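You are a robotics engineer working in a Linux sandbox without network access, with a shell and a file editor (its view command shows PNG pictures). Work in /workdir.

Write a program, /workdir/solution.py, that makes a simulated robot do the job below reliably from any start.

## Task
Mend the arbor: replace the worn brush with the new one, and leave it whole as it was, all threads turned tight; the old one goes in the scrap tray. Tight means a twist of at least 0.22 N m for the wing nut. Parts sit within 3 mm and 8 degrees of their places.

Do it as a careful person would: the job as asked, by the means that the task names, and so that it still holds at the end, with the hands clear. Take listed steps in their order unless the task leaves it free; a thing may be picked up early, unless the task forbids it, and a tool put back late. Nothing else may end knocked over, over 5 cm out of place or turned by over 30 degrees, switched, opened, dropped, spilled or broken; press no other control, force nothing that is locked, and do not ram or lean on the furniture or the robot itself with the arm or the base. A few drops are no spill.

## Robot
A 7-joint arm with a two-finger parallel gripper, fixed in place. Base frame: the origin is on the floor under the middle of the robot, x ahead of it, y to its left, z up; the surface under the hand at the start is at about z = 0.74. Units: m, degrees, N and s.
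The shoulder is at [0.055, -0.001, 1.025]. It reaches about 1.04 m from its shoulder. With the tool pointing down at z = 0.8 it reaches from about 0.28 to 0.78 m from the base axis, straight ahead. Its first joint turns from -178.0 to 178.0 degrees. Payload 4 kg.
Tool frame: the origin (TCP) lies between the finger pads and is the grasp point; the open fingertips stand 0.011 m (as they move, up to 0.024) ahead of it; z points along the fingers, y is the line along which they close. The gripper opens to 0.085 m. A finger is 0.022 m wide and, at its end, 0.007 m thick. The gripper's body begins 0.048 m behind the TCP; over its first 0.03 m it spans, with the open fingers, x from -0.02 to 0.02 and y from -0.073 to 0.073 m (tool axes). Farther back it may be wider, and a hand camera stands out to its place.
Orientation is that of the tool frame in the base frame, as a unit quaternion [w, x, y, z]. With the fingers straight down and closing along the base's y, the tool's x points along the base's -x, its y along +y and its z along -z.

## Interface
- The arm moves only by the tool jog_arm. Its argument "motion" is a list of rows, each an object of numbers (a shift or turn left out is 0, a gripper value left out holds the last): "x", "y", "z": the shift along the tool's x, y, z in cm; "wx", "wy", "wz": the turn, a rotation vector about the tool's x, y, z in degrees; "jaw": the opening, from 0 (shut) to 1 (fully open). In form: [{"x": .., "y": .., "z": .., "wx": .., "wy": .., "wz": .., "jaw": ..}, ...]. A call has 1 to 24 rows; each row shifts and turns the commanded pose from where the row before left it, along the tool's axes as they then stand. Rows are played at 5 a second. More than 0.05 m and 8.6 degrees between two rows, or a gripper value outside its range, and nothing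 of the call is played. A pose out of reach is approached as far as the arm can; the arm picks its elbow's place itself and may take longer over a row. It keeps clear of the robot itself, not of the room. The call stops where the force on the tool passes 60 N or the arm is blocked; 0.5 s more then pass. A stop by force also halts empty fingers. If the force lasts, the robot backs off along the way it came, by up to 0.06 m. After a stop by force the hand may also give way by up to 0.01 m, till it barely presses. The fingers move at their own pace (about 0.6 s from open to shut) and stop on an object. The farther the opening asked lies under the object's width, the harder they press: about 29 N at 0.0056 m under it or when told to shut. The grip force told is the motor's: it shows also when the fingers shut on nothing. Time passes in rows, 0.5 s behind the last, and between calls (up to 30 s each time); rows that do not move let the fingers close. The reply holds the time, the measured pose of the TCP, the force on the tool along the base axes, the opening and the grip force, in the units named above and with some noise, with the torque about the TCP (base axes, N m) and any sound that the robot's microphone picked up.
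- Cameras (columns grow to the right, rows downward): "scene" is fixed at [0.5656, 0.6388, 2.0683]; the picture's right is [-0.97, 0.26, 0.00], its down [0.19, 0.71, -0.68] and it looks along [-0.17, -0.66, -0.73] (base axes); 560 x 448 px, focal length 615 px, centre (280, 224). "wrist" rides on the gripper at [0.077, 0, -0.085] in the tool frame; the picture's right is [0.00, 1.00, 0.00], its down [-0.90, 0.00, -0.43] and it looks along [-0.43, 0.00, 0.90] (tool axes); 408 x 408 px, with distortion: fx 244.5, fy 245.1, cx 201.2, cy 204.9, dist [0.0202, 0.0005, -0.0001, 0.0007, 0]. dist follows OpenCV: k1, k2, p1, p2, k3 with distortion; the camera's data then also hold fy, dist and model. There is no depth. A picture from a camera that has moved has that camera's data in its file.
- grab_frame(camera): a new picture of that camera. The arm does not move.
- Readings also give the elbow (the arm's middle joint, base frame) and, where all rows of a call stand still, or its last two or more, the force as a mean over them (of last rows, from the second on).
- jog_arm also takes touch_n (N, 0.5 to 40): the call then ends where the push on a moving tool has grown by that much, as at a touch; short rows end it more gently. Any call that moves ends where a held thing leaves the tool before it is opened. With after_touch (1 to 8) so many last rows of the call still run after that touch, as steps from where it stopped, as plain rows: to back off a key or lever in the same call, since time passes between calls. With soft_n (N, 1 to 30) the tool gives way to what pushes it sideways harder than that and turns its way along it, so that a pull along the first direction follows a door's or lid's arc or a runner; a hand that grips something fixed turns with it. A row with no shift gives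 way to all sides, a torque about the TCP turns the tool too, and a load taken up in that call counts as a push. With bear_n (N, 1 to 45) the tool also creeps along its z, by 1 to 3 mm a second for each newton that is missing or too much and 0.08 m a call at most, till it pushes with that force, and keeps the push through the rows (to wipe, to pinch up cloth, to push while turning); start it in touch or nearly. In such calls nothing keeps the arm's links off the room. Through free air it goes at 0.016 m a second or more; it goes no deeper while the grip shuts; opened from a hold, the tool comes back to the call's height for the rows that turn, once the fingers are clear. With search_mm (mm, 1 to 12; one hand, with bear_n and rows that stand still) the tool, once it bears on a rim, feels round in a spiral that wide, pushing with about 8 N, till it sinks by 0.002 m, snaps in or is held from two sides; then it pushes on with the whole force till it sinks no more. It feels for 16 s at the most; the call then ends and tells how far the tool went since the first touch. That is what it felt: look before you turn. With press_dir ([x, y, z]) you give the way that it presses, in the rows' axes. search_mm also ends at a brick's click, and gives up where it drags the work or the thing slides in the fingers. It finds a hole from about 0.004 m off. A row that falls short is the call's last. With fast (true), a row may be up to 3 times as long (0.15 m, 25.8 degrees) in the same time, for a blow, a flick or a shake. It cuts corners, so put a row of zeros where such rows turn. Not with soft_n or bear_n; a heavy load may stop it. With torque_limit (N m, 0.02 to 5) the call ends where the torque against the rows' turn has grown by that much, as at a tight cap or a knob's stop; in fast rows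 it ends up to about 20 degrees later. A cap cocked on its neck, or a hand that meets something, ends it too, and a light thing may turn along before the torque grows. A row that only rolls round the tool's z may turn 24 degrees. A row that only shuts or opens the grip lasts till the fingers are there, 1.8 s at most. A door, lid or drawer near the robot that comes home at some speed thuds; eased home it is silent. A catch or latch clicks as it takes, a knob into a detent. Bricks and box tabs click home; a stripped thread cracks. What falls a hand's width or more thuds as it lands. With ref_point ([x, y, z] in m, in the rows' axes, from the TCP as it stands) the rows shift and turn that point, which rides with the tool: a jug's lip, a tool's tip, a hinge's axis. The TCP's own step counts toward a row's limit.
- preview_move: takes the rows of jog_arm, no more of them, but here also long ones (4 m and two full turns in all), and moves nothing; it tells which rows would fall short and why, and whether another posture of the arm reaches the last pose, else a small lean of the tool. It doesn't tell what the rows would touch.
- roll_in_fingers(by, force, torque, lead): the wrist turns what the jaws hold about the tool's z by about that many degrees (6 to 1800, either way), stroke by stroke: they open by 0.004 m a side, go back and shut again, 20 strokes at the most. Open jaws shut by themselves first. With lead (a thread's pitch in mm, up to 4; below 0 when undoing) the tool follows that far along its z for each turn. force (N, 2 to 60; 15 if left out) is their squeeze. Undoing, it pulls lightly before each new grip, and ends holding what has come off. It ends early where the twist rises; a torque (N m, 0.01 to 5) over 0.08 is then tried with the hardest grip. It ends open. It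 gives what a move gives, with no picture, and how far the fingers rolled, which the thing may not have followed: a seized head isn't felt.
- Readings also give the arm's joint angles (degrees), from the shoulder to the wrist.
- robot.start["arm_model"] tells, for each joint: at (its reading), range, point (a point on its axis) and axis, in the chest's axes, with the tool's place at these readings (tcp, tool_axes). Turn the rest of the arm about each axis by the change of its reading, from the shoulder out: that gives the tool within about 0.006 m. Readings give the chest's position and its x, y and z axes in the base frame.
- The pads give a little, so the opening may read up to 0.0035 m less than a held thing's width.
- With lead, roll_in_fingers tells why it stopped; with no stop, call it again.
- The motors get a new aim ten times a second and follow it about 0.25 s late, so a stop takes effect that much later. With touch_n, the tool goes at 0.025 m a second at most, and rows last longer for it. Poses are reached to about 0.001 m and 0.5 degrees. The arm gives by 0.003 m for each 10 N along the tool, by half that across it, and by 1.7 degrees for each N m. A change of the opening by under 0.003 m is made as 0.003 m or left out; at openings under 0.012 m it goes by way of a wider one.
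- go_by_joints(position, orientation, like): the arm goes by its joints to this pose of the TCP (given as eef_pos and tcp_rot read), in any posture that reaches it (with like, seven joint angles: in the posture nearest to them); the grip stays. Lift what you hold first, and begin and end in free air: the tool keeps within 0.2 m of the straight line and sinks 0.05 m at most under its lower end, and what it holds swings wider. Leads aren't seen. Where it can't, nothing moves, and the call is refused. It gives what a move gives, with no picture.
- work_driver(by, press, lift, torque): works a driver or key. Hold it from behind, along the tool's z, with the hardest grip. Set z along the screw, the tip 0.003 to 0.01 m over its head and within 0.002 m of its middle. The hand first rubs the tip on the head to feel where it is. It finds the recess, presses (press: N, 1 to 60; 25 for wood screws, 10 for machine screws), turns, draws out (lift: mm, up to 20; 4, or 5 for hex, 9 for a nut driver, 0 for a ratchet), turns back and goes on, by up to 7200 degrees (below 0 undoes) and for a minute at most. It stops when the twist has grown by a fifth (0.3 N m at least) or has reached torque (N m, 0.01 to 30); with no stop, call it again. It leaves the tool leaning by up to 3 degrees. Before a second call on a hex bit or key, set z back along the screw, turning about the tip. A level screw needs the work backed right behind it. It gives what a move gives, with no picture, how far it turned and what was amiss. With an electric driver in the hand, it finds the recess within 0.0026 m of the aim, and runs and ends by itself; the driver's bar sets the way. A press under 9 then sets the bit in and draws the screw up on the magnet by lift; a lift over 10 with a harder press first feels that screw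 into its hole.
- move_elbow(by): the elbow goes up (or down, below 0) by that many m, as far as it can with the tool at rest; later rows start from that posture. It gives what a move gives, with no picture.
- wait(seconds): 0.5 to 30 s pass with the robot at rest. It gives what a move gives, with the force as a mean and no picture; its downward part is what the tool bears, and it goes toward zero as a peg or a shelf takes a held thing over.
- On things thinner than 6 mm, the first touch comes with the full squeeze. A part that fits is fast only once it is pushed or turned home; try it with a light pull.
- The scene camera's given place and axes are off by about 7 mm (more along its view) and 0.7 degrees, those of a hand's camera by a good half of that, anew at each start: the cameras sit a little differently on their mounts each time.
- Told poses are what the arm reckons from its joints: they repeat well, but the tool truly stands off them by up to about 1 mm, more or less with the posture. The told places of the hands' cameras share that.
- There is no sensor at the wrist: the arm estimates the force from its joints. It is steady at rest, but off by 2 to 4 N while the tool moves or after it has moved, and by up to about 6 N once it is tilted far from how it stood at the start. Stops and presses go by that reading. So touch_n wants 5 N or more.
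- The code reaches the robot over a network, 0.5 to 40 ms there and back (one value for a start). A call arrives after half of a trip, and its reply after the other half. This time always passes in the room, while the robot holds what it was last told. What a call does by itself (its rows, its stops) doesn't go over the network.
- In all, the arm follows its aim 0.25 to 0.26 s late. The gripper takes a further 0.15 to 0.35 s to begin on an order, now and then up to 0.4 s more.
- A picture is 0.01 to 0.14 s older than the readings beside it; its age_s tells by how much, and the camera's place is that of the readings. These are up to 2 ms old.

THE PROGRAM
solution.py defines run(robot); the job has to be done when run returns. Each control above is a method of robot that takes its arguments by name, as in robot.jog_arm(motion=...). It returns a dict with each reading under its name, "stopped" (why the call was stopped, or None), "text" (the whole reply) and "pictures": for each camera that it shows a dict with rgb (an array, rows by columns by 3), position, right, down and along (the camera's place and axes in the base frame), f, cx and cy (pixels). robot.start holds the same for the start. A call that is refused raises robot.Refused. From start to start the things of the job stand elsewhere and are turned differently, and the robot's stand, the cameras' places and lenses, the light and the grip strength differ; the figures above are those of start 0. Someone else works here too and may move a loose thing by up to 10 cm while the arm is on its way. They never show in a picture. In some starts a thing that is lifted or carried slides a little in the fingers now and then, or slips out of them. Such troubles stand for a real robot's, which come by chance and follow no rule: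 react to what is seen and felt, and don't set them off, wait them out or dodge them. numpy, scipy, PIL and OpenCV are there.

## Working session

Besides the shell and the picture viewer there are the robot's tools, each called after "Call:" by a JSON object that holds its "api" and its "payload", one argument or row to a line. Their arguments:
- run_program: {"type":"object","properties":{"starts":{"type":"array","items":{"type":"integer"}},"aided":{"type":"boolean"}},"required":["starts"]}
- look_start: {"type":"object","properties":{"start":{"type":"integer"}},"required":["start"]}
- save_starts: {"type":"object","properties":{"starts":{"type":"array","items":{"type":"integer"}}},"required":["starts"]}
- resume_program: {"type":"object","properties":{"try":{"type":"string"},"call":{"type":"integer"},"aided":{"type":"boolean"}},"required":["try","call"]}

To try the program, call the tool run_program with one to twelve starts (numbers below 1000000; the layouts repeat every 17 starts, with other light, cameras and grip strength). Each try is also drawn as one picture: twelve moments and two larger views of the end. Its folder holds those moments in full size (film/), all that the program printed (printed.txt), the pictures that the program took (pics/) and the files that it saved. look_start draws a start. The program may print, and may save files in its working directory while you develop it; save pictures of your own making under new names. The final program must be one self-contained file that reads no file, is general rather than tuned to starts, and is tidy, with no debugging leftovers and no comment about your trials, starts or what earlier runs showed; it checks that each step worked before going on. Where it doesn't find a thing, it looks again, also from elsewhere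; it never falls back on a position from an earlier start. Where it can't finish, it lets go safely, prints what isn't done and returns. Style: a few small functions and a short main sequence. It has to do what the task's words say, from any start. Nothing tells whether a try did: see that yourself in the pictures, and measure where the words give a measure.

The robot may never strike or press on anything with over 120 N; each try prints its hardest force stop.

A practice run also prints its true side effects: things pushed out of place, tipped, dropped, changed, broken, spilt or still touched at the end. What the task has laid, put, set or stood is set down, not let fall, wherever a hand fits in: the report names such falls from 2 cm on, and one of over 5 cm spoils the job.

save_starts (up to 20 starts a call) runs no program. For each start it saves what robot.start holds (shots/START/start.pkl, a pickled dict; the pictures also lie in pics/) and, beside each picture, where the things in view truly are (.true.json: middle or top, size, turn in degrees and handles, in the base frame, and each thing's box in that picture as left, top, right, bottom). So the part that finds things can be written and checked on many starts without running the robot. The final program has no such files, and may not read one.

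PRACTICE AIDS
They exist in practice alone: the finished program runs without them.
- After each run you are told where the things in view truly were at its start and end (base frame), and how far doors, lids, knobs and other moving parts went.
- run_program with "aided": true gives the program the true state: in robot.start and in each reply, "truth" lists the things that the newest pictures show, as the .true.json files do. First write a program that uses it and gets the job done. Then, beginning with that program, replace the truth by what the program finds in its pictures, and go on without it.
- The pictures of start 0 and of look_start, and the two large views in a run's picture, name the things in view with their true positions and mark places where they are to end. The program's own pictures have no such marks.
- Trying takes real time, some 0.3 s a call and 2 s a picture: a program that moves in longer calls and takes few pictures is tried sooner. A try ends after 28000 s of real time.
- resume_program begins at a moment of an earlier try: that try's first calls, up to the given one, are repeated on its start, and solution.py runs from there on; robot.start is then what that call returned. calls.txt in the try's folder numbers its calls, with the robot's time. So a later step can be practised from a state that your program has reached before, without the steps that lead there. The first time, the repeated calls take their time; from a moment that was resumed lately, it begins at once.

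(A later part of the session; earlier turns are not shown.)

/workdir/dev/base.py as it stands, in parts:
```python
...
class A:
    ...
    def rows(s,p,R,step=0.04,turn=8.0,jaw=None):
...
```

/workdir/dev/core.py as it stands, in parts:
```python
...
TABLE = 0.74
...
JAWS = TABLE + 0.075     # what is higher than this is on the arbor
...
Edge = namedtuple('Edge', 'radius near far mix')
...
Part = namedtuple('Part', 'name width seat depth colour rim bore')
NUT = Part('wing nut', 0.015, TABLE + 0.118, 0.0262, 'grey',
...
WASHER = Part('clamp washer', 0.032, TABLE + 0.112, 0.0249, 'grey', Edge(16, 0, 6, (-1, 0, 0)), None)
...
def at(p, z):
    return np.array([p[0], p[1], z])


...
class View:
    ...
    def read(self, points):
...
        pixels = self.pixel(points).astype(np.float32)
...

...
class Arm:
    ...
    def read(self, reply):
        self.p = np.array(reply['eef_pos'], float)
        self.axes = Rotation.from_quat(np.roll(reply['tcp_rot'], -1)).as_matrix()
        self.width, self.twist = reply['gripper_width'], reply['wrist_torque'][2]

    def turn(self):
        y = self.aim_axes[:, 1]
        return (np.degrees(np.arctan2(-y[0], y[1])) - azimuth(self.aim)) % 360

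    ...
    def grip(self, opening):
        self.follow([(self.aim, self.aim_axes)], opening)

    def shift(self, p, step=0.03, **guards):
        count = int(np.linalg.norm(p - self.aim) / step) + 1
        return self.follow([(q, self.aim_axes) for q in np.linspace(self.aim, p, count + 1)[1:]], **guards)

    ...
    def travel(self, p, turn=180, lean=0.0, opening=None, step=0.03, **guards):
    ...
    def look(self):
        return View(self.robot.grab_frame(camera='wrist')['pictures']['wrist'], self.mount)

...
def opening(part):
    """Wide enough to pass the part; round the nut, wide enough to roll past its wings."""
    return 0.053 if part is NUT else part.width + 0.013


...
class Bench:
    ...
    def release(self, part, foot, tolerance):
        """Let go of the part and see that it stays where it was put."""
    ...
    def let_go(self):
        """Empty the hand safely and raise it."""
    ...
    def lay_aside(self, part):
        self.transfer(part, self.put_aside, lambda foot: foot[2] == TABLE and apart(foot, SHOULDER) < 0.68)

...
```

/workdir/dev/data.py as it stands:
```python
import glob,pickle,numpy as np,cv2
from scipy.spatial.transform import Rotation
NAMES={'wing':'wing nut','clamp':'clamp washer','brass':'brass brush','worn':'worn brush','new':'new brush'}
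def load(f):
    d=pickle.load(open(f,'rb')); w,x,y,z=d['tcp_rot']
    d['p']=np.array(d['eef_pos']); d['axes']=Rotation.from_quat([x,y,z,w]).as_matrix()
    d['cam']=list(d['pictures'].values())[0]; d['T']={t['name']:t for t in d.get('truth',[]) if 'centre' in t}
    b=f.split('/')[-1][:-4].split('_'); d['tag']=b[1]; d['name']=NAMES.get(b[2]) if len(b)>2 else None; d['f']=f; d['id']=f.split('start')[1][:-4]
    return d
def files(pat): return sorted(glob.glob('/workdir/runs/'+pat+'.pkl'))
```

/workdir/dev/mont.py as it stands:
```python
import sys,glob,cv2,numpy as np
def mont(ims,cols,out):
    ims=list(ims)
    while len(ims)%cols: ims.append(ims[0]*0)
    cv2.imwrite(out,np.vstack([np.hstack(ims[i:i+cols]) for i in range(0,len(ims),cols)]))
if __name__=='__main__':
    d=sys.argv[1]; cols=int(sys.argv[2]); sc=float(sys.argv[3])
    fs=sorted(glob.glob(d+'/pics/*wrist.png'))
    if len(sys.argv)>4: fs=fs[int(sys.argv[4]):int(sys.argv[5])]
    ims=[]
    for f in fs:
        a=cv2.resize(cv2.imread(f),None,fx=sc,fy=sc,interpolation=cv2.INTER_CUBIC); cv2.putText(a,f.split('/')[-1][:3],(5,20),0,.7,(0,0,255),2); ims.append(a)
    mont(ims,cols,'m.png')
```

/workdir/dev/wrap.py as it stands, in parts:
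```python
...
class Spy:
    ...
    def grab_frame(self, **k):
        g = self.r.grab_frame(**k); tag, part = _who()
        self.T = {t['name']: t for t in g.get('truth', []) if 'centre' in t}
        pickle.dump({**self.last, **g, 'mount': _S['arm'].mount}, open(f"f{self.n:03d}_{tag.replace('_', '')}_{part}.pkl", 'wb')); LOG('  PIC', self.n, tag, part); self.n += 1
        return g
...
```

```bash
cd /workdir; wc dev/core.py dev/wrap.py; cat dev/mk.sh; cat dev/wrap.py; sed -n 1,330p dev/core.py
```

```text
  652  3657 29282 dev/core.py
   43   309  2487 dev/wrap.py
  695  3966 31769 total
cd /workdir; python3 - <<'P'
s=open('dev/core.py').read()
s=s.replace("        floor = min(TABLE, BOARD,","        LOG('    height', part.name, round(z, 4))\n        floor = min(TABLE, BOARD,")
s=s.replace("                print(f'{mishap}","                LOG('>> MISHAP', mishap); print(self.arm.robot.last['time_s'], f'{mishap}")
s=s.replace("        if not -0.004 < arm.p[2] - p[2] < slack:","        LOG('    rest', part.name, round(arm.p[2] - p[2], 4), (offset * 1000).round(1))\n        if not -0.004 < arm.p[2] - p[2] < slack:")
s=s.replace("                        return self.release(NUT,","                        print('tight', arm.twist, np.median(free), round(arm.lag(), 2), len(free))\n                        return self.release(NUT,")
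open('solution.py','w').write(s+open('dev/wrap.py').read())
P
python3 -m pyflakes solution.py 2>/dev/null; python3 -c "import ast;ast.parse(open('/workdir/solution.py').read())"


# ---- development logging ----
import pickle, sys, traceback
_log = open('log.txt', 'w')
def LOG(*a): print(*a, file=_log, flush=True)
def _who():
    f, names, part = sys._getframe(2), [], None
    while f:
        if f.f_code.co_name in dir(Bench) + ['find_arbor']: names.append(f.f_code.co_name); part = part or f.f_locals.get('part')
        f = f.f_back
    return (names or ['-'])[0], getattr(part, 'name', 'wing').split()[0]
class Spy:
    def __init__(self, robot): self.r, self.start, self.Refused, self.last, self.n, self.T = robot, robot.start, robot.Refused, robot.start, 0, {}
    def show(self, r, who, k):
        self.last = r
        LOG(r['time_s'], *who, r['eef_pos'], 'F', r['force'], 'Tz', r['wrist_torque'][2], 'w', r['gripper_width'], 'j7', r['joint angles'][6], [x for x in k if x != 'motion'] or '', (r['stopped'] or '')[:90], r.get('sound', '') or '')
        return r
    def jog_arm(self, **k): return self.show(self.r.jog_arm(**k), _who(), k)
    def go_by_joints(self, **k): return self.show(self.r.go_by_joints(**k), _who(), {})
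    def grab_frame(self, **k):
        g = self.r.grab_frame(**k); tag, part = _who()
        self.T = {t['name']: t for t in g.get('truth', []) if 'centre' in t}
        pickle.dump({**self.last, **g, 'mount': _S['arm'].mount}, open(f"f{self.n:03d}_{tag.replace('_', '')}_{part}.pkl", 'wb')); LOG('  PIC', self.n, tag, part); self.n += 1
        return g
_S = {}
_init = Arm.__init__
def _i(self, robot): _S['arm'] = self; _init(self, robot)
Arm.__init__ = _i
_fit, _locate, _search = fit, locate, search
def _err(part, x):
    t = _S['spy'].T.get(part.name)
    if x is None or t is None: return x if x is None else x.round(4).tolist()
    return x.round(4).tolist(), 'err', ((x - t['centre'] + UP * {'wing nut': .0103, 'clamp washer': .003}.get(part.name, .006)) * 1000).round(1).tolist(), 'tilt', t['tilt'], 'yaw', t['yaw']
def locate(view, part, guess, reach):
    x = _locate(view, part, guess, reach); LOG('    locate', part.name, '%.2f' % _fit(view, part, guess, reach)[0], _err(part, x), 'off', None if x is None else ((x - guess) * 1000).round(1).tolist()); return x
def search(view, part, guess, seated):
    x = _search(view, part, guess, seated); LOG('    search', part.name, x is not None and '%.2f' % _fit(view, part, x, .004)[0], _err(part, x)); return x
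_run = run
def run(robot):
    _S['spy'] = Spy(robot)
    _run(_S['spy'])
    print('time', _S['spy'].last['time_s'], 'mount', _S['arm'].mount.round(2))
"""Replace the worn brush on the arbor with the new one and tighten the wing nut again."""
from collections import namedtuple

import cv2
import numpy as np
from scipy.optimize import least_squares
from scipy.spatial.transform import Rotation

TABLE = 0.74
BOARD = TABLE + 0.009    # top of the board that the new brush lies on
JAWS = TABLE + 0.075     # what is higher than this is on the arbor
TIP = TABLE + 0.128      # upper end of the arbor
LEAD_IN = TIP - 0.003    # foot of the nut where its thread begins to take
CARRY = TABLE + 0.185    # at this height of the hand a held part clears the arbor
PITCH = 0.00125
SHOULDER = np.array([0.055, 0.0, 1.025])
UP = np.array([0.0, 0.0, 1.0])
CIRCLE = np.array([[np.cos(a), np.sin(a), 0.0] for a in np.linspace(0, 2 * np.pi, 32, endpoint=False)])

# Colours as log(red / green), log(blue / green).
COLOURS = dict(grey=(0.0, 0.02), green=(-0.25, -0.15), wood=(0.21, -0.26), gold=(0.18, -0.8),
               rust=(0.5, -0.42), red=(0.68, -0.06), blue=(-0.32, 0.39))

# A round edge, in mm: its radius, the heights over the part's foot at which its near and far
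# halves show, and the mix of log red, green and blue that is higher inside it than outside.
Edge = namedtuple('Edge', 'radius near far mix')
BORE = Edge(4.2, 12, 12, (-0.5, -0.5, 0))

# width: between the jaws; seat: height of its foot on the arbor; depth: of its foot under the TCP when held.
Part = namedtuple('Part', 'name width seat depth colour rim bore')
NUT = Part('wing nut', 0.015, TABLE + 0.118, 0.0262, 'grey',
           Edge(6.5, 10.5, 10.5, (0, 0, 0.65)), Edge(4.2, 10.5, 10.5, (0, 0, -0.65)))
WASHER = Part('clamp washer', 0.032, TABLE + 0.112, 0.0249, 'grey', Edge(16, 0, 6, (-1, 0, 0)), None)
BRASS = Part('brass brush', 0.058, TABLE + 0.1, 0.0218, 'gold', Edge(28, 6, 8, (0, 1, -1)), BORE)
WORN = Part('worn brush', 0.058, TABLE + 0.088, 0.0213, 'rust', Edge(17.4, 10, 10, (1, 0, 0)), BORE)
NEW = Part('new brush', 0.058, TABLE + 0.088, 0.0213, 'blue', Edge(17.4, 10, 10, (-1, 0, 1)), BORE)
BACKING = WASHER._replace(name='backing washer', seat=TABLE + 0.082)


class Failed(Exception):
    """A step did not work."""


def at(p, z):
    return np.array([p[0], p[1], z])


def rotation(degrees):
    return Rotation.from_rotvec(degrees, degrees=True).as_matrix()


def azimuth(p):
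    return np.degrees(np.arctan2(p[1] - SHOULDER[1], p[0] - SHOULDER[0]))


def polar(angle, radius, z):
    return at(SHOULDER + rotation(UP * angle)[:, 0] * radius, z)


def apart(p, q):
    """Level distance."""
    return np.linalg.norm((p - q)[..., :2], axis=-1)


def grid(middle, reach, step):
    line = np.arange(-round(reach / step), round(reach / step) + 1) * step
    return middle + np.stack([*np.meshgrid(line, line), np.zeros((len(line), len(line)))], -1)


# Seeing

class View:
    """A picture that can be read at points in the room."""

    def __init__(self, camera, mount=np.zeros(6)):
        self.camera = camera
        self.image = np.log(camera['rgb'].astype(np.float32) + 12)
        self.remount(mount)

    def remount(self, mount):
        """Correct the camera's told place by a shift (mm) and a turn (degrees) in its own axes."""
        axes = np.array([self.camera[name] for name in ('right', 'down', 'along')]).T
        self.position = self.camera['position'] + axes @ mount[:3] / 1000
        self.axes = axes @ rotation(mount[3:])

    def pixel(self, points):
        camera, local = self.camera, (points - self.position) @ self.axes
        depth = np.maximum(local[..., 2], 0.01)
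        x, y = local[..., 0] / depth, local[..., 1] / depth
        k1, k2, p1, p2, k3 = camera.get('dist', np.zeros(5))
        r = np.minimum(x * x + y * y, 2)
        gain = 1 + r * (k1 + r * (k2 + r * k3))
        u = x * gain + 2 * p1 * x * y + p2 * (r + 2 * x * x)
        v = y * gain + 2 * p2 * x * y + p1 * (r + 2 * y * y)
        return np.stack([camera['cx'] + camera['f'] * u, camera['cy'] + camera.get('fy', camera['f']) * v], -1)

    def slope(self, foot):
        """The line of sight to a part, per unit of height."""
        way = self.position - foot - UP * 0.01
        return way / way[2]

    def read(self, points):
        """Log RGB at a table of points; what lies outside the picture reads zero."""
        pixels = self.pixel(points).astype(np.float32)
        return cv2.remap(self.image, pixels, None, cv2.INTER_LINEAR, borderValue=0)

    def contrast(self, edge, feet):
        """How well the edge shows, point by point, for each of the given places of the part's foot."""
        heights = np.where(CIRCLE @ (self.position - feet.mean(0)) > 0, edge.near, edge.far)[:, None] * UP
        span = 2.5 if edge.radius > 20 else 1.0
        inner, outer = (self.read(feet[:, None] + (CIRCLE * (edge.radius + side) + heights) / 1000)
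                        for side in (-span, span))
        step = (inner - outer) @ np.float32(edge.mix)
        return step / np.sqrt(np.abs(step) + 0.05)


def coloured(pixels, colour):
    chroma = pixels[..., None, ::2] - pixels[..., None, 1:2]
    nearest = ((chroma - np.float32(list(COLOURS.values()))) ** 2).sum(-1).argmin(-1)
    return nearest == list(COLOURS).index(colour)


def ring_mean(image, radius):
    """The mean round each cell of the image, at a radius given in cells."""
    ring = np.maximum(1 - np.abs(apart(grid(0, radius + 1, 1), 0) - radius), 0)
    return cv2.filter2D(np.float32(image), -1, ring / ring.sum())


def fit(view, part, guess, reach):
    """The score and the place of the likeliest foot of the part within reach of the guess, at its height."""
    rim, cell = part.rim, 1.5
    feet = grid(guess, reach + rim.radius / 800, cell / 1000)
    pixels = view.read(feet + UP * rim.far / 1000)
    shade = pixels @ np.float32(rim.mix)
    step = ring_mean(shade, rim.radius * 0.85 / cell) - ring_mean(shade, rim.radius * 1.2 / cell)
    face = ring_mean(coloured(pixels, part.colour), min(12, rim.radius * 0.85) / cell)
    framed = ring_mean(pixels[..., 0] > 2, rim.radius / cell)
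    likely = (face > 0.5) & (framed > 0.99) & (apart(feet, guess) < reach)
    if not likely.any():
        return 0.0, guess
    feet = feet[likely][np.argsort(-step[likely])[:2000]]
    bore_hidden = part.bore is None or part is not NUT and JAWS < guess[2] < TIP
    edges = [rim] if bore_hidden else [rim, part.bore]
    for fine in 0.0004, 0.0001, None:
        scores = np.array([view.contrast(edge, feet) for edge in edges])
        best = scores.sum((0, 2)).argmax()
        if fine:
            feet = grid(feet[best], 4 * fine, fine).reshape(-1, 3)
    return np.quantile(scores[:, best], 0.3, axis=-1).mean(), feet[best]


def locate(view, part, guess, reach):
    """The foot of the part, if it shows near the guess."""
    score, foot = fit(view, part, guess, reach)
    return foot if score > 0.12 else None


def search(view, part, guess, seated):
    """The foot of the part, if it shows near the guess or, more clearly, anywhere under the camera."""
    heights = [part.seat] if seated else [TABLE, BOARD, TABLE + 0.03, TABLE + 0.06, part.seat, TIP - 0.012]
    fits = [fit(view, part, at(view.position, z), 0.8 * (view.position[2] - z)) for z in heights]
    score, foot = fit(view, part, guess, 0.02)
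    score, foot = max([(score + 0.15, foot)] + fits, key=lambda found: found[0])
    return foot if score > 0.37 else None


def calibrate(views, feet):
    """The camera's true mount and the nut's place, from where the nut shows in several views."""
    ring = UP * NUT.rim.far / 1000
    seen = [view.pixel(foot + ring) for view, foot in zip(views, feet)]

    def misfit(x):
        for view in views:
            view.remount(x[:6])
        errors = [view.pixel(feet[0] + ring + at(x[6:], 0) / 1000) - pixel for view, pixel in zip(views, seen)]
        return np.concatenate([x[:3] / 3, x[3:6] / 0.3, np.ravel(errors) / 0.4])

    x = least_squares(misfit, np.zeros(8), loss='soft_l1').x
    return x[:6], feet[0] + at(x[6:], 0) / 1000


def patch(view, colour, z):
    """Middle, sides and direction of the long side of the largest patch of a colour that is in reach."""
    points = grid(at(SHOULDER, z), 0.9, 0.003)
    pixels = view.read(points)
    mask = coloured(pixels, colour) & (pixels.max(-1) > 3.8) & (np.abs(apart(points, SHOULDER) - 0.56) < 0.32)
    mask = cv2.medianBlur(np.uint8(mask), 5)
    _, labels = cv2.connectedComponents(cv2.dilate(mask, np.ones((5, 5), np.uint8)))
    sizes = np.bincount(labels[mask > 0], minlength=1)
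    if sizes.max() < 300:
        return None
    inside = points[(labels == sizes.argmax()) & (mask > 0)]
    middle, sides, angle = cv2.minAreaRect(np.float32(inside[:, :2] * 1000))
    return at(np.array(middle) / 1000, z), np.sort(sides) / 1000, angle + 90 * (sides[0] < sides[1])


def wing_turn(view, foot):
    """The turn of the hand at which the fingers close on the nut's hub, between its wings."""
    turns = np.arange(90, 270, 2)
    axes = np.array([rotation(UP * (azimuth(foot) + turn)) for turn in turns])
    ridge, left, right = (
        view.read(foot + np.array([axes @ [r, side, 0.0195] for r in (-0.0155, -0.0135, 0.0135, 0.0155)]))[..., 2]
        for side in (0, -0.004, 0.004))
    return turns[(ridge - (left + right) / 2).sum(0).argmax()]


def free_turn(view, foot, tried=()):
    """The turn of the hand that leaves the fingers and the hand's body most room round a place."""
    points = grid(foot, 0.12, 0.002)
    pixels = cv2.GaussianBlur(view.read(points), (0, 0), 1)
    dark_spots = cv2.morphologyEx(pixels[..., 2], cv2.MORPH_BLACKHAT, np.ones((9, 9), np.uint8))
    taken = np.maximum(~coloured(pixels, 'wood'), np.clip(5 * dark_spots - 0.6, 0, 1)) * (apart(points, foot) > 0.032)

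    def cost(turn):
        axes = hand_axes(foot, turn)
        ahead, side = (points - foot) @ axes[:, 0], np.abs((points - foot) @ axes[:, 1])
        fingers = np.exp(-(ahead / 0.018) ** 2) * (side > 0.022) * (side < 0.052)
        body = (np.abs(ahead) < 0.035) & (side < 0.08) | (ahead > 0) & (side < 0.04)
        return (10 * np.average(taken, weights=fingers) + taken[body].mean() + abs(axes[2, 1]) + abs(turn - 180) / 1000
                + sum(abs(turn - other) < 25 for other in tried))

    return min(range(90, 271, 10), key=cost)


def free_spots(view, arbor):
    """Places on the bare table, each with a turn of the hand, to lay a part on; the best comes first."""
    points = grid(at(arbor, TABLE), 0.4, 0.004)
    pixels = cv2.GaussianBlur(view.read(points), (0, 0), 0.6)
    wood, light = coloured(pixels, 'wood'), pixels[..., 1]
    bare = wood & (light < np.median(light[wood]) + 0.35)
    room = cv2.distanceTransform(np.uint8(bare), cv2.DIST_L2, 5) * 0.004
    usable = (room > 0.05) & (apart(points, arbor) > 0.15) & (np.abs(apart(points, SHOULDER) - 0.49) < 0.17)
    cost, spots = apart(points, arbor) - 3 * np.minimum(room, 0.075), []
    while usable.any() and len(spots) < 3:
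        spot = points[usable][cost[usable].argmin()]
        spots.append((spot, free_turn(view, spot)))
        usable &= apart(points, spot) > 0.09
    return spots


# Moving

def hand_axes(p, turn, lean=0.0):
    """The hand pointing down at p, leaning as far as its reach needs; at turn 180 the camera is on the far side."""
    heading = rotation(UP * azimuth(p))
    down = rotation(UP * turn) @ np.diag([-1.0, 1.0, -1.0])
    for angle in np.arange(lean, 45, 0.5):
        axes = heading @ rotation([0, -angle, 0]) @ down
        if np.linalg.norm(p - 0.31 * axes[:, 2] - SHOULDER) < 0.724:
            break
    return axes


class Arm:
    """Moves in the base frame: p and axes are measured, aim and aim_axes are commanded."""

    def __init__(self, robot):
        self.robot, self.mount = robot, np.zeros(6)
        self.read(robot.start)
        self.aim, self.aim_axes = self.p, self.axes

    def read(self, reply):
        self.p = np.array(reply['eef_pos'], float)
        self.axes = Rotation.from_quat(np.roll(reply['tcp_rot'], -1)).as_matrix()
        self.width, self.twist = reply['gripper_width'], reply['wrist_torque'][2]

    def turn(self):
        y = self.aim_axes[:, 1]
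        return (np.degrees(np.arctan2(-y[0], y[1])) - azimuth(self.aim)) % 360

    def lag(self):
        """How far a twist about the upright holds the hand back, in degrees."""
        return Rotation.from_matrix(self.axes @ self.aim_axes.T).as_rotvec(degrees=True)[2]

    def follow(self, poses, opening=None, **guards):
        """Go through the poses; False where a guard ended the move."""
        for first in range(0, len(poses), 24):
            rows, origin = [], self.aim
            for p, axes in poses[first:first + 24]:
                shift = np.round((p - self.aim) @ self.aim_axes * 100, 2)
                turn = np.round(Rotation.from_matrix(self.aim_axes.T @ axes).as_rotvec(degrees=True), 1)
                self.aim, self.aim_axes = self.aim + self.aim_axes @ shift / 100, self.aim_axes @ rotation(turn)
                rows.append(dict(zip(('x', 'y', 'z', 'wx', 'wy', 'wz'), shift.tolist() + turn.tolist())))
            if opening is not None:
                rows[0]['jaw'] = round(opening / 0.085, 3)
            reply = self.robot.jog_arm(motion=rows, **guards)
            self.read(reply)
            stopped, way = reply['stopped'] or '', self.aim - origin
            if "row's line" in stopped and np.linalg.norm(way) > 0.003:
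                self.aim = origin + way * ((self.p - origin) @ way) / (way @ way)
            elif stopped or 'bear_n' in guards:
                self.aim, self.aim_axes = self.p, self.axes
            if stopped and not guards:
                raise Failed(f'the arm was {stopped}')
            if stopped:
                return False
        return True

    def grip(self, opening):
        self.follow([(self.aim, self.aim_axes)], opening)

    def shift(self, p, step=0.03, **guards):
        count = int(np.linalg.norm(p - self.aim) / step) + 1
        return self.follow([(q, self.aim_axes) for q in np.linspace(self.aim, p, count + 1)[1:]], **guards)

    def lower(self, z, step=0.002):
        """Go down gently; False where the hand touched something on the way."""
        return self.shift(at(self.aim, z), step, touch_n=7)

    def rise(self, z=CARRY):
        if self.aim[2] < z - 0.002:
            self.shift(at(self.aim, z))

    def roll(self, angle, axis, pitch=0.0, **guards):
        """Turn anticlockwise about the upright through axis, following a thread of that pitch."""
        poses = []
        for part in np.linspace(0, angle, int(abs(angle) / 12.01) + 2)[1:]:
            turn = rotation(UP * part)
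            poses.append((axis + turn @ (self.aim - axis) + UP * pitch * part / 360, turn @ self.aim_axes))
        return self.follow(poses, **guards)

    def travel(self, p, turn=180, lean=0.0, opening=None, step=0.03, **guards):
        spin = turn - self.turn() + azimuth(p) - azimuth(self.aim)
        tilt = Rotation.from_matrix(hand_axes(p, turn, lean) @ (rotation(UP * spin) @ self.aim_axes).T)
        tilt = tilt.as_rotvec(degrees=True)
        count = int(max(np.linalg.norm(p - self.aim) / step, (abs(spin) + np.linalg.norm(tilt)) / 8)) + 1
        poses = [(self.aim + (p - self.aim) * s, rotation(tilt * s) @ rotation(UP * spin * s) @ self.aim_axes)
                 for s in np.linspace(0, 1, count + 1)[1:]]
        return self.follow(poses, opening, **guards)
```

```bash
cd /workdir; sed -n 330,900p dev/core.py
```

```text
    def unfold(self, angle):
        """Take up a posture with the elbow up and room to roll the wrist both ways."""
        self.grip(0.085)
        self.rise(TABLE + 0.38)
        p = polar(angle, 0.4, TABLE + 0.41)
        axes = hand_axes(p, 180)
        orientation = np.roll(Rotation.from_matrix(axes).as_quat(), 1).tolist()
        like = [float(angle), 15, 0, 75, 0, 90, 0]
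        self.read(self.robot.go_by_joints(position=p.tolist(), orientation=orientation, like=like))
        self.aim, self.aim_axes = p, axes

    def look(self):
        return View(self.robot.grab_frame(camera='wrist')['pictures']['wrist'], self.mount)

    def surveys(self, place):
        """Pictures from high over the place, then from over its left and its right."""
        self.rise()
        for swing in 0, 25, -25, 50, -50:
            radius = np.clip(apart(place, SHOULDER) - 0.13, 0.4, 0.55)
            self.travel(polar(azimuth(place) + swing, radius, TABLE + 0.34), lean=25)
            yield self.look()

    def views(self, place):
        """A picture from right over the place, then the surveys."""
        self.rise()
        self.travel(polar(azimuth(place), max(apart(place, SHOULDER) - 0.05, 0.3), CARRY + 0.03))
        yield self.look()
        yield from self.surveys(place)


# The job

def opening(part):
    """Wide enough to pass the part; round the nut, wide enough to roll past its wings."""
    return 0.053 if part is NUT else part.width + 0.013


def find_arbor(arm):
    """Find the vise, then the nut on it, and calibrate the hand's camera on the nut."""
    vise = patch(View(arm.robot.start['pictures']['scene']), 'green', TABLE + 0.03)
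    place = vise[0] if vise else polar(azimuth(arm.p) / 2, 0.55, TABLE)
    arm.unfold(azimuth(place))
    for survey in arm.surveys(place):
        vise = patch(survey, 'green', TABLE + 0.03)
        foot = vise and locate(survey, WASHER, at(vise[0], WASHER.seat), 0.06)
        if foot is None:
            continue
        views, feet = [], []
        for height, turn in (0.12, 180), (0.06, 270), (0.024, 225), (0.024, 135), (0.06, 90):
            arm.travel(at(feet[0] if feet else foot, NUT.seat + height), turn)
            views.append(arm.look())
            feet.append(locate(views[-1], NUT, at(foot, NUT.seat), 0.02))
            if feet[-1] is None:
                break
        else:
            arm.mount, arbor = calibrate(views, feet)
            return arbor
        arm.rise()
    raise Failed('the arbor is not in sight')


class Bench:
    """What is known of the things on the table, and the steps that are done with them."""

    def __init__(self, arm):
        self.arm, self.load, self.spots = arm, None, []
        self.arbor = self.tray = None
        self.places, self.tried = {}, []

    def explore(self):
        self.arbor = find_arbor(self.arm)
        self.places = {part: at(self.arbor, part.seat) for part in (BACKING, WORN, BRASS, WASHER, NUT)}
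        self.places[NEW] = at(self.arbor, BOARD)

    def on_arbor(self, foot):
        return foot[2] > JAWS and apart(foot, self.arbor) < 0.004

    def sight(self, part, seated=False):
        """A picture from over the part, and the part's foot in it. Follows the vise if that has been moved."""
        before = self.places[part]
        for _ in range(4):
            last = self.places[part]
            for view in self.arm.views(last):
                foot = search(view, part, last, seated)
                if foot is not None:
                    break
            else:
                break
            self.places[part] = foot
            if apart(foot, last) < 0.03:
                if self.on_arbor(before) and foot[2] == before[2] and not self.on_arbor(foot):
                    self.arbor = foot
                return view, foot
        raise Failed(f'the {part.name} is not in sight')

    def approach(self, part):
        """Bring the open hand close over the part and return its foot, measured in two pictures."""
        arm = self.arm
        far, rough = self.sight(part)
        turn = wing_turn(far, rough) if part is NUT else 180 if rough[2] > JAWS else free_turn(far, rough, self.tried)
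        arm.travel(at(rough, CARRY), turn, opening=opening(part))
        if not arm.travel(rough + UP * 0.07, turn, step=0.005, touch_n=10):
            self.tried.append(turn)
            raise Failed(f'something is in the way over the {part.name}')
        near = arm.look()
        foot = locate(near, part, rough, 0.012)
        if foot is None:
            raise Failed(f'the {part.name} has moved')
        parallax = near.slope(foot) - far.slope(rough)
        z = foot[2] + (rough - foot) @ parallax / (parallax @ parallax)
        floor = min(TABLE, BOARD, part.seat, key=lambda floor: abs(floor - z))
        if abs(floor - z) < (0.003 if z > JAWS else 0.006):
            z = floor
        foot = foot + near.slope(foot) * (z - foot[2])
        self.places[part] = at(self.arbor if self.on_arbor(foot) else foot, z)
        return self.places[part]

    def straddle(self, part, foot):
        """Lower the open fingers round the part."""
        arm = self.arm
        p = foot - arm.aim_axes[:, 2] * part.depth + UP * 0.03 * abs(arm.aim_axes[2, 1])
        arm.shift(p + UP * 0.025)
        if not arm.lower(p[2]) or arm.p[2] > p[2] + 0.0015:
            self.tried.append(arm.turn())
            raise Failed(f'a finger met something beside the {part.name}')
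        seen = locate(arm.look(), part, foot, 0.008)
        if seen is None or apart(seen, foot) > 0.004:
            raise Failed(f'the {part.name} has moved')

    def check_hold(self, part):
        if abs(self.arm.width - part.width) > 0.004:
            raise Failed(f'the {part.name} is not in the fingers')

    def squeeze(self, part):
        self.arm.grip(0)
        self.check_hold(part)

    def pick(self, part, foot):
        arm = self.arm
        self.straddle(part, foot)
        self.tried.append(arm.turn())
        self.squeeze(part)
        if part is NUT and self.on_arbor(foot):
            self.unscrew()
        if not arm.shift(arm.aim + UP * 0.045, 0.005, touch_n=20):
            raise Failed(f'the {part.name} did not come along')
        self.load, self.tried = part, []
        arm.rise()
        self.check_hold(part)

    def release(self, part, foot, tolerance):
        """Let go of the part and see that it stays where it was put."""
        arm = self.arm
        self.check_hold(part)
        self.load, self.places[part] = None, foot
        arm.grip(opening(part))
        arm.rise(foot[2] + 0.07)
        seen = locate(arm.look(), part, foot, 0.015)
        if seen is None or apart(seen, foot) > tolerance:
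            raise Failed(f'the {part.name} is not where it was put')

    def set_down(self, part, spot, turn):
        arm, z = self.arm, spot[2] + part.depth
        arm.rise()
        arm.travel(at(spot, CARRY), turn)
        arm.travel(at(spot, z + 0.04), turn)
        arm.lower(z + 0.008, 0.005) and arm.lower(z - 0.008)
        if arm.p[2] > z + 0.007:
            raise Failed(f'something is in the way under the {part.name}')
        self.release(part, spot, 0.012)

    def put_aside(self, part):
        self.spots.append(self.spots.pop(0))
        self.set_down(part, *self.spots[-1])

    def put_in_tray(self, part):
        """Find the tray afresh and lay the part in its middle, the fingers along its long side."""
        for view in self.arm.views(self.tray):
            tray = patch(view, 'red', TABLE + 0.03)
            if tray and np.abs(tray[1] - [0.115, 0.151]).max() < 0.015:
                self.tray = at(tray[0], TABLE + 0.004)
                return self.set_down(part, self.tray, (tray[2] - azimuth(self.tray)) % 180 + 90)
        raise Failed('the scrap tray is not in sight')

    def put_on_arbor(self, part):
        """Slide the part down to its seat; the nut is given its first half turn."""
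        arm = self.arm
        self.sight({NEW: BACKING, BRASS: NEW, WASHER: BRASS, NUT: WASHER}[part], seated=True)
        seat = at(self.arbor, LEAD_IN if part is NUT else part.seat)
        arm.travel(at(seat, TIP + part.depth + 0.015))
        expected = arm.p + arm.axes[:, 2] * part.depth
        foot = locate(arm.look(), part, expected, 0.008)
        offset = ((expected if foot is None else foot) - arm.p) @ arm.axes
        if part is NUT:
            arm.roll(90, arm.aim)
        p, slack = seat - arm.aim_axes @ offset, 0.002 if part is NUT else 0.004
        arm.shift(p + UP * (TIP + 0.004 - seat[2]))
        arm.lower(p[2] - 0.006)
        self.check_hold(part)
        if arm.p[2] > p[2] + slack:
            arm.follow([(arm.aim, arm.aim_axes)] * 2, bear_n=8, search_mm=4)
            arm.lower(p[2] - 0.006)
        if not -0.004 < arm.p[2] - p[2] < slack:
            raise Failed(f'the {part.name} did not go on the arbor')
        if part is NUT:
            self.load, self.places[NUT] = None, seat
            arm.roll(-180, self.arbor, PITCH)
        self.release(part, seat, 0.002)

    def unscrew(self):
        """Undo the gripped nut by half turns until it follows a light pull."""
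        arm = self.arm
        for _ in range(20):
            arm.roll(270 - arm.turn(), self.arbor, PITCH)
            if arm.aim[2] - NUT.depth > LEAD_IN - 0.0022:
                z, p = arm.p[2], arm.aim
                arm.shift(p + UP * 0.003)
                if arm.p[2] > z + 0.0017:
                    return
                arm.shift(p)
            arm.grip(opening(NUT))
            arm.roll(-180, self.arbor)
            self.squeeze(NUT)
        raise Failed('the wing nut does not come off')

    def screw(self):
        """Turn the nut down by half turns until the wrist's twist and its lag both show it tight."""
        arm, free = self.arm, [0.0]
        foot = self.approach(NUT)
        if not self.on_arbor(foot):
            raise Failed('the wing nut is not on the arbor')
        self.straddle(NUT, at(foot, min(foot[2], LEAD_IN)))
        for _ in range(20):
            self.squeeze(NUT)
            pitch = PITCH if arm.aim[2] - NUT.depth > NUT.seat else 0.0
            if arm.roll(90 - arm.turn(), self.arbor, pitch, torque_limit=0.45):
                free.append(arm.twist)
            else:
                while arm.turn() > 80:
                    arm.roll(-4, self.arbor)
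                    if arm.twist - np.median(free) > 0.6 and arm.lag() > 1.1:
                        return self.release(NUT, at(self.arbor, NUT.seat), 0.0015)
            arm.grip(opening(NUT))
            arm.roll(180, self.arbor)
        raise Failed('the wing nut does not get tight')

    def let_go(self):
        """Empty the hand safely and raise it."""
        arm, part = self.arm, self.load
        if part and abs(arm.width - part.width) < 0.004:
            self.put_aside(part)
        elif part:
            self.load, self.places[part] = None, at(arm.p, TABLE)
        if arm.width < 0.065:
            arm.grip(max(arm.width + 0.013, opening(NUT)))
        arm.rise()

    def survey(self):
        """Look for free places on the table and for the tray."""
        for view in self.arm.surveys(self.arbor):
            tray = patch(view, 'red', TABLE + 0.03)
            self.spots, self.tray = free_spots(view, self.arbor), tray[0] if tray else self.tray
            if self.spots and self.tray is not None:
                return
        raise Failed('the scrap tray or a free place on the table is not in sight')

    def transfer(self, part, put, arrived):
        """Pick the part up and put it; after a mishap, look for it and try again unless it has arrived."""
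        self.survey()
        for attempts_left in reversed(range(8)):
            try:
                self.let_go()
                foot = self.approach(part)
                if not arrived(foot):
                    self.pick(part, foot)
                    put(part)
                return
            except Failed as mishap:
                print(f'{mishap}; {attempts_left} attempts left')
        raise Failed(f'the {part.name} could not be moved')

    def lay_aside(self, part):
        self.transfer(part, self.put_aside, lambda foot: foot[2] == TABLE and apart(foot, SHOULDER) < 0.68)

    def scrap(self, part):
        self.transfer(part, self.put_in_tray, lambda foot: foot[2] <= BOARD and apart(foot, self.tray) < 0.05)

    def mount(self, part):
        self.transfer(part, self.put_on_arbor,
                      lambda foot: self.on_arbor(foot) and (part is NUT or foot[2] == part.seat))

    def fasten(self, nut):
        """Put the nut on and tighten it; where that fails, take it off and begin again."""
        for attempts_left in reversed(range(3)):
            self.mount(nut)
            try:
                return self.screw()
            except Failed as mishap:
                print(f'{mishap}; {attempts_left} attempts left')
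                self.let_go()
        raise Failed('the wing nut could not be tightened')


def run(robot):
    bench = Bench(Arm(robot))
    # The new brush may lie askew on its board, so it is first laid flat on the table.
    steps = [(bench.lay_aside, NEW), (bench.lay_aside, NUT), (bench.lay_aside, WASHER), (bench.lay_aside, BRASS),
             (bench.scrap, WORN), (bench.mount, NEW), (bench.mount, BRASS), (bench.mount, WASHER), (bench.fasten, NUT)]
    try:
        bench.explore()
        while steps:
            step, part = steps[0]
            step(part)
            steps.pop(0)
        print('The new brush is on the arbor, the wing nut is tight and the worn brush is in the scrap tray.')
    except (Failed, robot.Refused) as reason:
        print(f'Stopped: {reason}. Not done:', ', '.join(f'{step.__name__} {part.name}' for step, part in steps))
    try:
        bench.let_go()
        bench.arm.rise(TABLE + 0.3)
    except Failed as reason:
        print(f'The hand is not clear: {reason}.')
```

```bash
cd /workdir; ls runs | tail -20; ls runs/015_* | head -40; grep -rh "out of reach" runs/015_*/calls.txt | head -5; cat dev/stat.py; cat dev/t7.py dev/t7b.py; cat dev/lib.py
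```

```text
006_start2
007_start2
009_start6
010_start6
011_start0
012_start1
013_start1
014_start12
014_start14
014_start16
014_start3
014_start5
014_start7
015_start13
015_start15
015_start2
015_start22
015_start4
015_start9
016_start9
runs/015_start13:
calls.txt
f000_findarbor_wing.pkl
f001_findarbor_wing.pkl
f002_findarbor_wing.pkl
f003_findarbor_wing.pkl
f004_findarbor_wing.pkl
f005_findarbor_wing.pkl
f006_survey_new.pkl
f007_sight_new.pkl
f008_sight_new.pkl
f009_sight_new.pkl
f010_approach_new.pkl
f011_straddle_new.pkl
f012_release_new.pkl
f013_survey_wing.pkl
f014_sight_wing.pkl
f015_approach_wing.pkl
f016_straddle_wing.pkl
f017_release_wing.pkl
f018_survey_clamp.pkl
f019_sight_clamp.pkl
f020_approach_clamp.pkl
f021_straddle_clamp.pkl
f022_release_clamp.pkl
f023_survey_brass.pkl
f024_sight_brass.pkl
f025_approach_brass.pkl
f026_straddle_brass.pkl
f027_release_brass.pkl
f028_survey_worn.pkl
f029_sight_worn.pkl
f030_approach_worn.pkl
f031_straddle_worn.pkl
f032_putintray_worn.pkl
f033_release_worn.pkl
f034_survey_new.pkl
f035_sight_new.pkl
f036_approach_new.pkl
f037_straddle_new.pkl
import re,glob,sys,collections,numpy as np
S=collections.defaultdict(list)
for f in sorted(glob.glob('/workdir/runs/'+sys.argv[1]+'/log.txt')):
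    tag=None
    for l in open(f):
        w=l.split()
        if w[0]=='PIC': tag=w[2]; n=w[1]
        if w[0] in('locate','search'):
            if w[3] in('False',) or ' None' in l[:45]: print('MISS',f.split('/')[-2],n,tag,l.strip()[:80]); continue
            m=re.search(r"'err', (\[.*?\])",l); S[(tag,w[1])].append([float(w[3]),*(eval(m.group(1)) if m else [0,0,0])])
for k in sorted(S):
    x=np.array(S[k]); e=np.hypot(x[:,1],x[:,2]); print(k,len(x),'score min %.2f med %.2f'%(x[:,0].min(),np.median(x[:,0])),'err med %.1f max %.1f'%(np.median(e),e.max()))
from lib import *
import collections,sys
from multiprocessing import Pool
cv2.setNumThreads(1)
def job(r):
    m,c,c0=cal(r); out=[]
    for f in sorted(glob.glob(r+'/f0*.pkl'))[1:]:
        d=load(f); v=View(d['cam'],m)
        if d['name'] in d['T']:
            p=PARTS[d['name']]; t=foot(d['T'][p.name]); fit.s=np.zeros((1,32)); s,x=fit(v,p,t,.012); out.append((p.name,d['id'],'own '+d['tag'],t[2],fit.s,apart(x,t)<.004,True,x))
        if d['tag'] not in ('survey','far','arbor','bare','onarbor','mounted','end'): continue
        for n,p in [*PARTS.items(),('backing',BACKING)]:
            if p is BACKING and d['tag']!='bare': continue
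            t=foot(d['T'][n]) if n in d['T'] else at(c0,p.seat) if p is BACKING else None
            for z in TABLE,BOARD,TABLE+.03,TABLE+.06,p.seat,TIP-.012:
                fit.s=np.zeros((1,32)); s,x=fit(v,p,at(v.position,z),.8*(v.position[2]-z))
                right=t is not None and apart(x+v.slope(x)*(t[2]-z),t)<.006
                out.append((n,d['id'],d['tag'],z,fit.s,right,t is not None and abs(t[2]-z)<.003,x))
    return out
R=sum(Pool(2).map(job,sorted(glob.glob('/workdir/runs/01[24]_*'))),[]); pickle.dump(R,open('/tmp/R.pkl','wb'))
import pickle,numpy as np,sys
R=pickle.load(open('/tmp/R.pkl','rb')); M=eval('lambda s:float(('+sys.argv[1]+').min())')
for n in sorted({r[0] for r in R}):
    F=sorted([(round(M(r[4]),2),r[1],round(float(r[3]),3),r[7][:2].round(2).tolist()) for r in R if r[0]==n and not r[5]],reverse=True)
    print(n,'FALSE',F[:4])
    for tag in sorted({r[2] for r in R}):
        for hi in 0,1:
            S=np.array([M(r[4]) for r in R if r[0]==n and r[5] and r[6] and r[2]==tag and (r[3]>.815)==hi])
            if len(S) and (tag[:3]=='own' or tag in('survey','bare')): print(' ',tag.replace('own ',''),'^' if hi else '_','%.2f/%.2f'%(S.min(),np.median(S)),end=';')
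    print()
exec(open('/workdir/dev/core.py').read())
from data import *
PARTS={p.name:p for p in (NUT,WASHER,BRASS,WORN,NEW)}
HALF={'wing nut':.0103,'clamp washer':.003}
def foot(t): return np.array(t['centre'])-UP*HALF.get(t['name'],.006)
def cal(r,first=2):
    ds=[load(f) for f in sorted(glob.glob(r+'/f00[%d-5]*'%first))]; c0=at(ds[-1]['T']['wing nut']['centre'],NUT.seat)
    vs=[View(d['cam']) for d in ds]; m,c=calibrate(vs,[locate(v,NUT,c0,.014) for v in vs]); return m,c,c0
def truth(s):
    import json
    return {t['name']:t for f in glob.glob(f'/workdir/shots/{s}/pics/*.true.json') for t in (lambda j: j if isinstance(j,list) else j['things'])(json.load(open(f))) if 'centre' in t}
```

```bash
cd /workdir; ls runs/016_start9; cat runs/016_start9/printed.txt | head -40; grep -n "reach" runs/015_start9/calls.txt | head; ls dev
```

```text
calls.txt
film
film.png
printed.txt
solution.py
[0.2633, -0.7458, 0.8138] [0.082, 0.985, -0.148, 0.037]
time_s: 300.6
eef_pos: [0.2623, -0.744, 0.8986]
tcp_rot: [0.085, 0.985, -0.148, 0.038]
force: [1.7, -0.9, 0.2]
wrist_torque: [0.09, 0.32, -0.17]
gripper_width: 0.0707
grasp_force: 0.0
joint angles: [-75.0, 75.5, 0.0, 1.1, -0.2, 92.6, 57.8]
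elbow: [0.1611, -0.3949, 1.13]
joints allow a turn about the tool's z of: [0.0, 0.0]
chest position: [-0.0, 0.0001, 1.0247]
chest axes: [[1.0, 0.0, 0.0], [0.0, 1.0, 0.0], [0.0, 0.0, 1.0]] 
STOPPED None 

time_s: 301.3
eef_pos: [0.2622, -0.744, 0.8985]
tcp_rot: [0.085, 0.985, -0.148, 0.038]
force: [1.7, -0.9, 0.1]
wrist_torque: [0.08, 0.31, -0.18]
gripper_width: 0.0707
grasp_force: 0.0
joint angles: [-75.0, 75.5, 0.0, 1.2, -0.2, 92.6, 57.8]
elbow: [0.1611, -0.3949, 1.13]
out of reach, approached as far as the arm can: row 1 (row 1: joint 4 at its end (1 is at the shoulder); short by 0.009 m and 0.0 degrees)
joints allow a turn about the tool's z of: [230.0, -110.0]
chest position: [-0.0, 0.0001, 1.0247]
chest axes: [[1.0, 0.0, 0.0], [0.0, 1.0, 0.0], [0.0, 0.0, 1.0]] 
STOPPED None 

time_s: 302.0
eef_pos: [0.2623, -0.7438, 0.9025]
tcp_rot: [0.086, 0.985, -0.148, 0.039]
force: [1.3, -1.5, 0.4]
wrist_torque: [0.25, 0.24, -0.05]
gripper_width: 0.0707
grasp_force: 0.0
joint angles: [-75.0, 75.2, 0.0, 1.2, -0.2, 92.8, 57.8]
elbow: [0.1601, -0.394, 1.1322]
joints allow a turn about the tool's z of: [230.0, -110.0]
base.py
cam.py
core.py
data.py
ex1.py
ex2.py
ex3.py
ex4.py
ex5.py
ex6.py
ex7.py
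ex8.py
ex9.py
head.py
lib.py
mk.sh
mont.py
motion.py
see.py
show.py
sol_v1.py
stat.py
t1.py
t10.py
t11.py
t2.py
t3.py
t4.py
t5.py
t6.py
t7.py
t7b.py
t8.py
t9.py
vis0.py
wrap.py
zoom.py
```

```bash
cd /workdir; cp dev/core.py dev/core_v1.py; python3 - <<'P'
s=open('dev/core.py').read()
def rep(a,b):
    global s
    assert s.count(a)==1,(a,s.count(a))
    s=s.replace(a,b)
rep("""    def look(self):
""","""    def look(self):
        \"\"\"A picture from the hand's camera, once the arm has come to rest.\"\"\"
        self.read(self.robot.wait(seconds=0.5))
""")
rep("elif stopped or 'bear_n' in guards:","elif stopped or 'bear_n' in guards or 'out of reach' in reply['text']:")
rep("            self.shift(at(self.aim, z))\n","            self.travel(at(self.aim, z), self.turn())\n")
rep("if abs(floor - z) < (0.003 if z > JAWS else 0.006):","if -0.006 < z - floor < (0.0035 if z > JAWS else 0.006):")
rep("self.release(part, seat, 0.002)","self.release(part, seat, 0.003)")
rep("NUT.seat), 0.0015)","NUT.seat), 0.002)")
rep("""                print(f'{mishap}; {attempts_left} attempts left')
                self.let_go()
""","""                print(f'{mishap}; {attempts_left} attempts left')
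            if attempts_left:
                self.let_go()
                self.lay_aside(nut)
""")
rep("""        if arm.width < 0.065:
            arm.grip(max(arm.width + 0.013, opening(NUT)))
""","""        if arm.shut:
            arm.grip(float(np.clip(arm.width + 0.013, opening(NUT), 0.085)))
""")
rep("self.robot, self.mount = robot, np.zeros(6)","self.robot, self.mount, self.shut = robot, np.zeros(6), False")
rep("""                rows[0]['jaw'] = round(opening / 0.085, 3)
""","""                rows[0]['jaw'], self.shut = round(opening / 0.085, 3), opening == 0
""")
rep("Edge(16, 0, 6, (-1, 0, 0))","Edge(16, 0, 6, (-1.2, -0.3, 0.8))")
rep("'rust', Edge(17.4, 10, 10, (1, 0, 0))","'rust', Edge(17.4, 10, 10, (1.6, 0, 0))")
rep("BACKING = WASHER._replace(name='backing washer', seat=TABLE + 0.082)","BACKING = Part('backing washer', 0.032, TABLE + 0.082, None, 'grey', Edge(16, 0, 6, (0, -1, 0)), None)")
open('dev/core.py','w').write(s)
w=open('dev/wrap.py').read()
w=w.replace("    def grab_frame(self","    def wait(self, **k): self.last = self.r.wait(**k); return self.last\n    def grab_frame(self")
open('dev/wrap.py','w').write(w)
P
cat dev/data.py; cat dev/t9.py | head -40
```

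```text
import glob,pickle,numpy as np,cv2
from scipy.spatial.transform import Rotation
NAMES={'wing':'wing nut','clamp':'clamp washer','brass':'brass brush','worn':'worn brush','new':'new brush'}
def load(f):
    d=pickle.load(open(f,'rb')); w,x,y,z=d['tcp_rot']
    d['p']=np.array(d['eef_pos']); d['axes']=Rotation.from_quat([x,y,z,w]).as_matrix()
    d['cam']=list(d['pictures'].values())[0]; d['T']={t['name']:t for t in d.get('truth',[]) if 'centre' in t}
    b=f.split('/')[-1][:-4].split('_'); d['tag']=b[1]; d['name']=NAMES.get(b[2]) if len(b)>2 else None; d['f']=f; d['id']=f.split('start')[1][:-4]
    return d
def files(pat): return sorted(glob.glob('/workdir/runs/'+pat+'.pkl'))
from lib import *
from mont import mont
ims=[]; W=[]
for r in sorted(glob.glob('/workdir/runs/01[24]_*')):
    m,c,c0=cal(r)
    for f in sorted(glob.glob(r+'/f0*.pkl'))[1:]:
        d=load(f); v=View(d['cam'],m); n=d['name']
        if n!='new brush' or n not in d['T'] or d['tag'] not in('far','arbor','onarbor','mounted','end'): continue
        p=PARTS[n]; t=foot(d['T'][n]); x=search(v,p,t+[.1,0,0],False)
        if x is None or abs(x[2]-t[2])>.002 or apart(x,t)>.003: print(d['id'],t.round(3),x if x is None else x.round(3))
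        if p is NUT: W.append(round((wing_turn(v,x)+azimuth(x)-d['T'][n]['yaw']+90)%180-90))
        if p is NEW and d['tag']=='far':
            x=at(locate(v,p,t,.01),t[2]); P=grid(x,.12,.003); turn=free_turn(v,x); a=np.clip(np.exp(v.read(grid(x,.12,.001)))-12,0,255).astype(np.uint8)[...,::-1].copy()
            a2=cv2.cvtColor(cv2.resize(np.uint8(free_turn.t*255),(241,241)),cv2.COLOR_GRAY2BGR)
            ax=hand_axes(x,turn)
            for sg in 1,-1: cv2.polylines(a,[np.int32([(120+(ax[:2,0]*i+ax[:2,1]*j*sg)) for i,j in((-11,35),(11,35),(11,43),(-11,43))])],True,(0,0,255),1)
            cv2.putText(a,d['id'][:7]+' %d'%turn,(2,12),0,.45,(255,0,0),1); ims+=[a,a2]
print(W); mont(ims,6,'/workdir/m.png')
```

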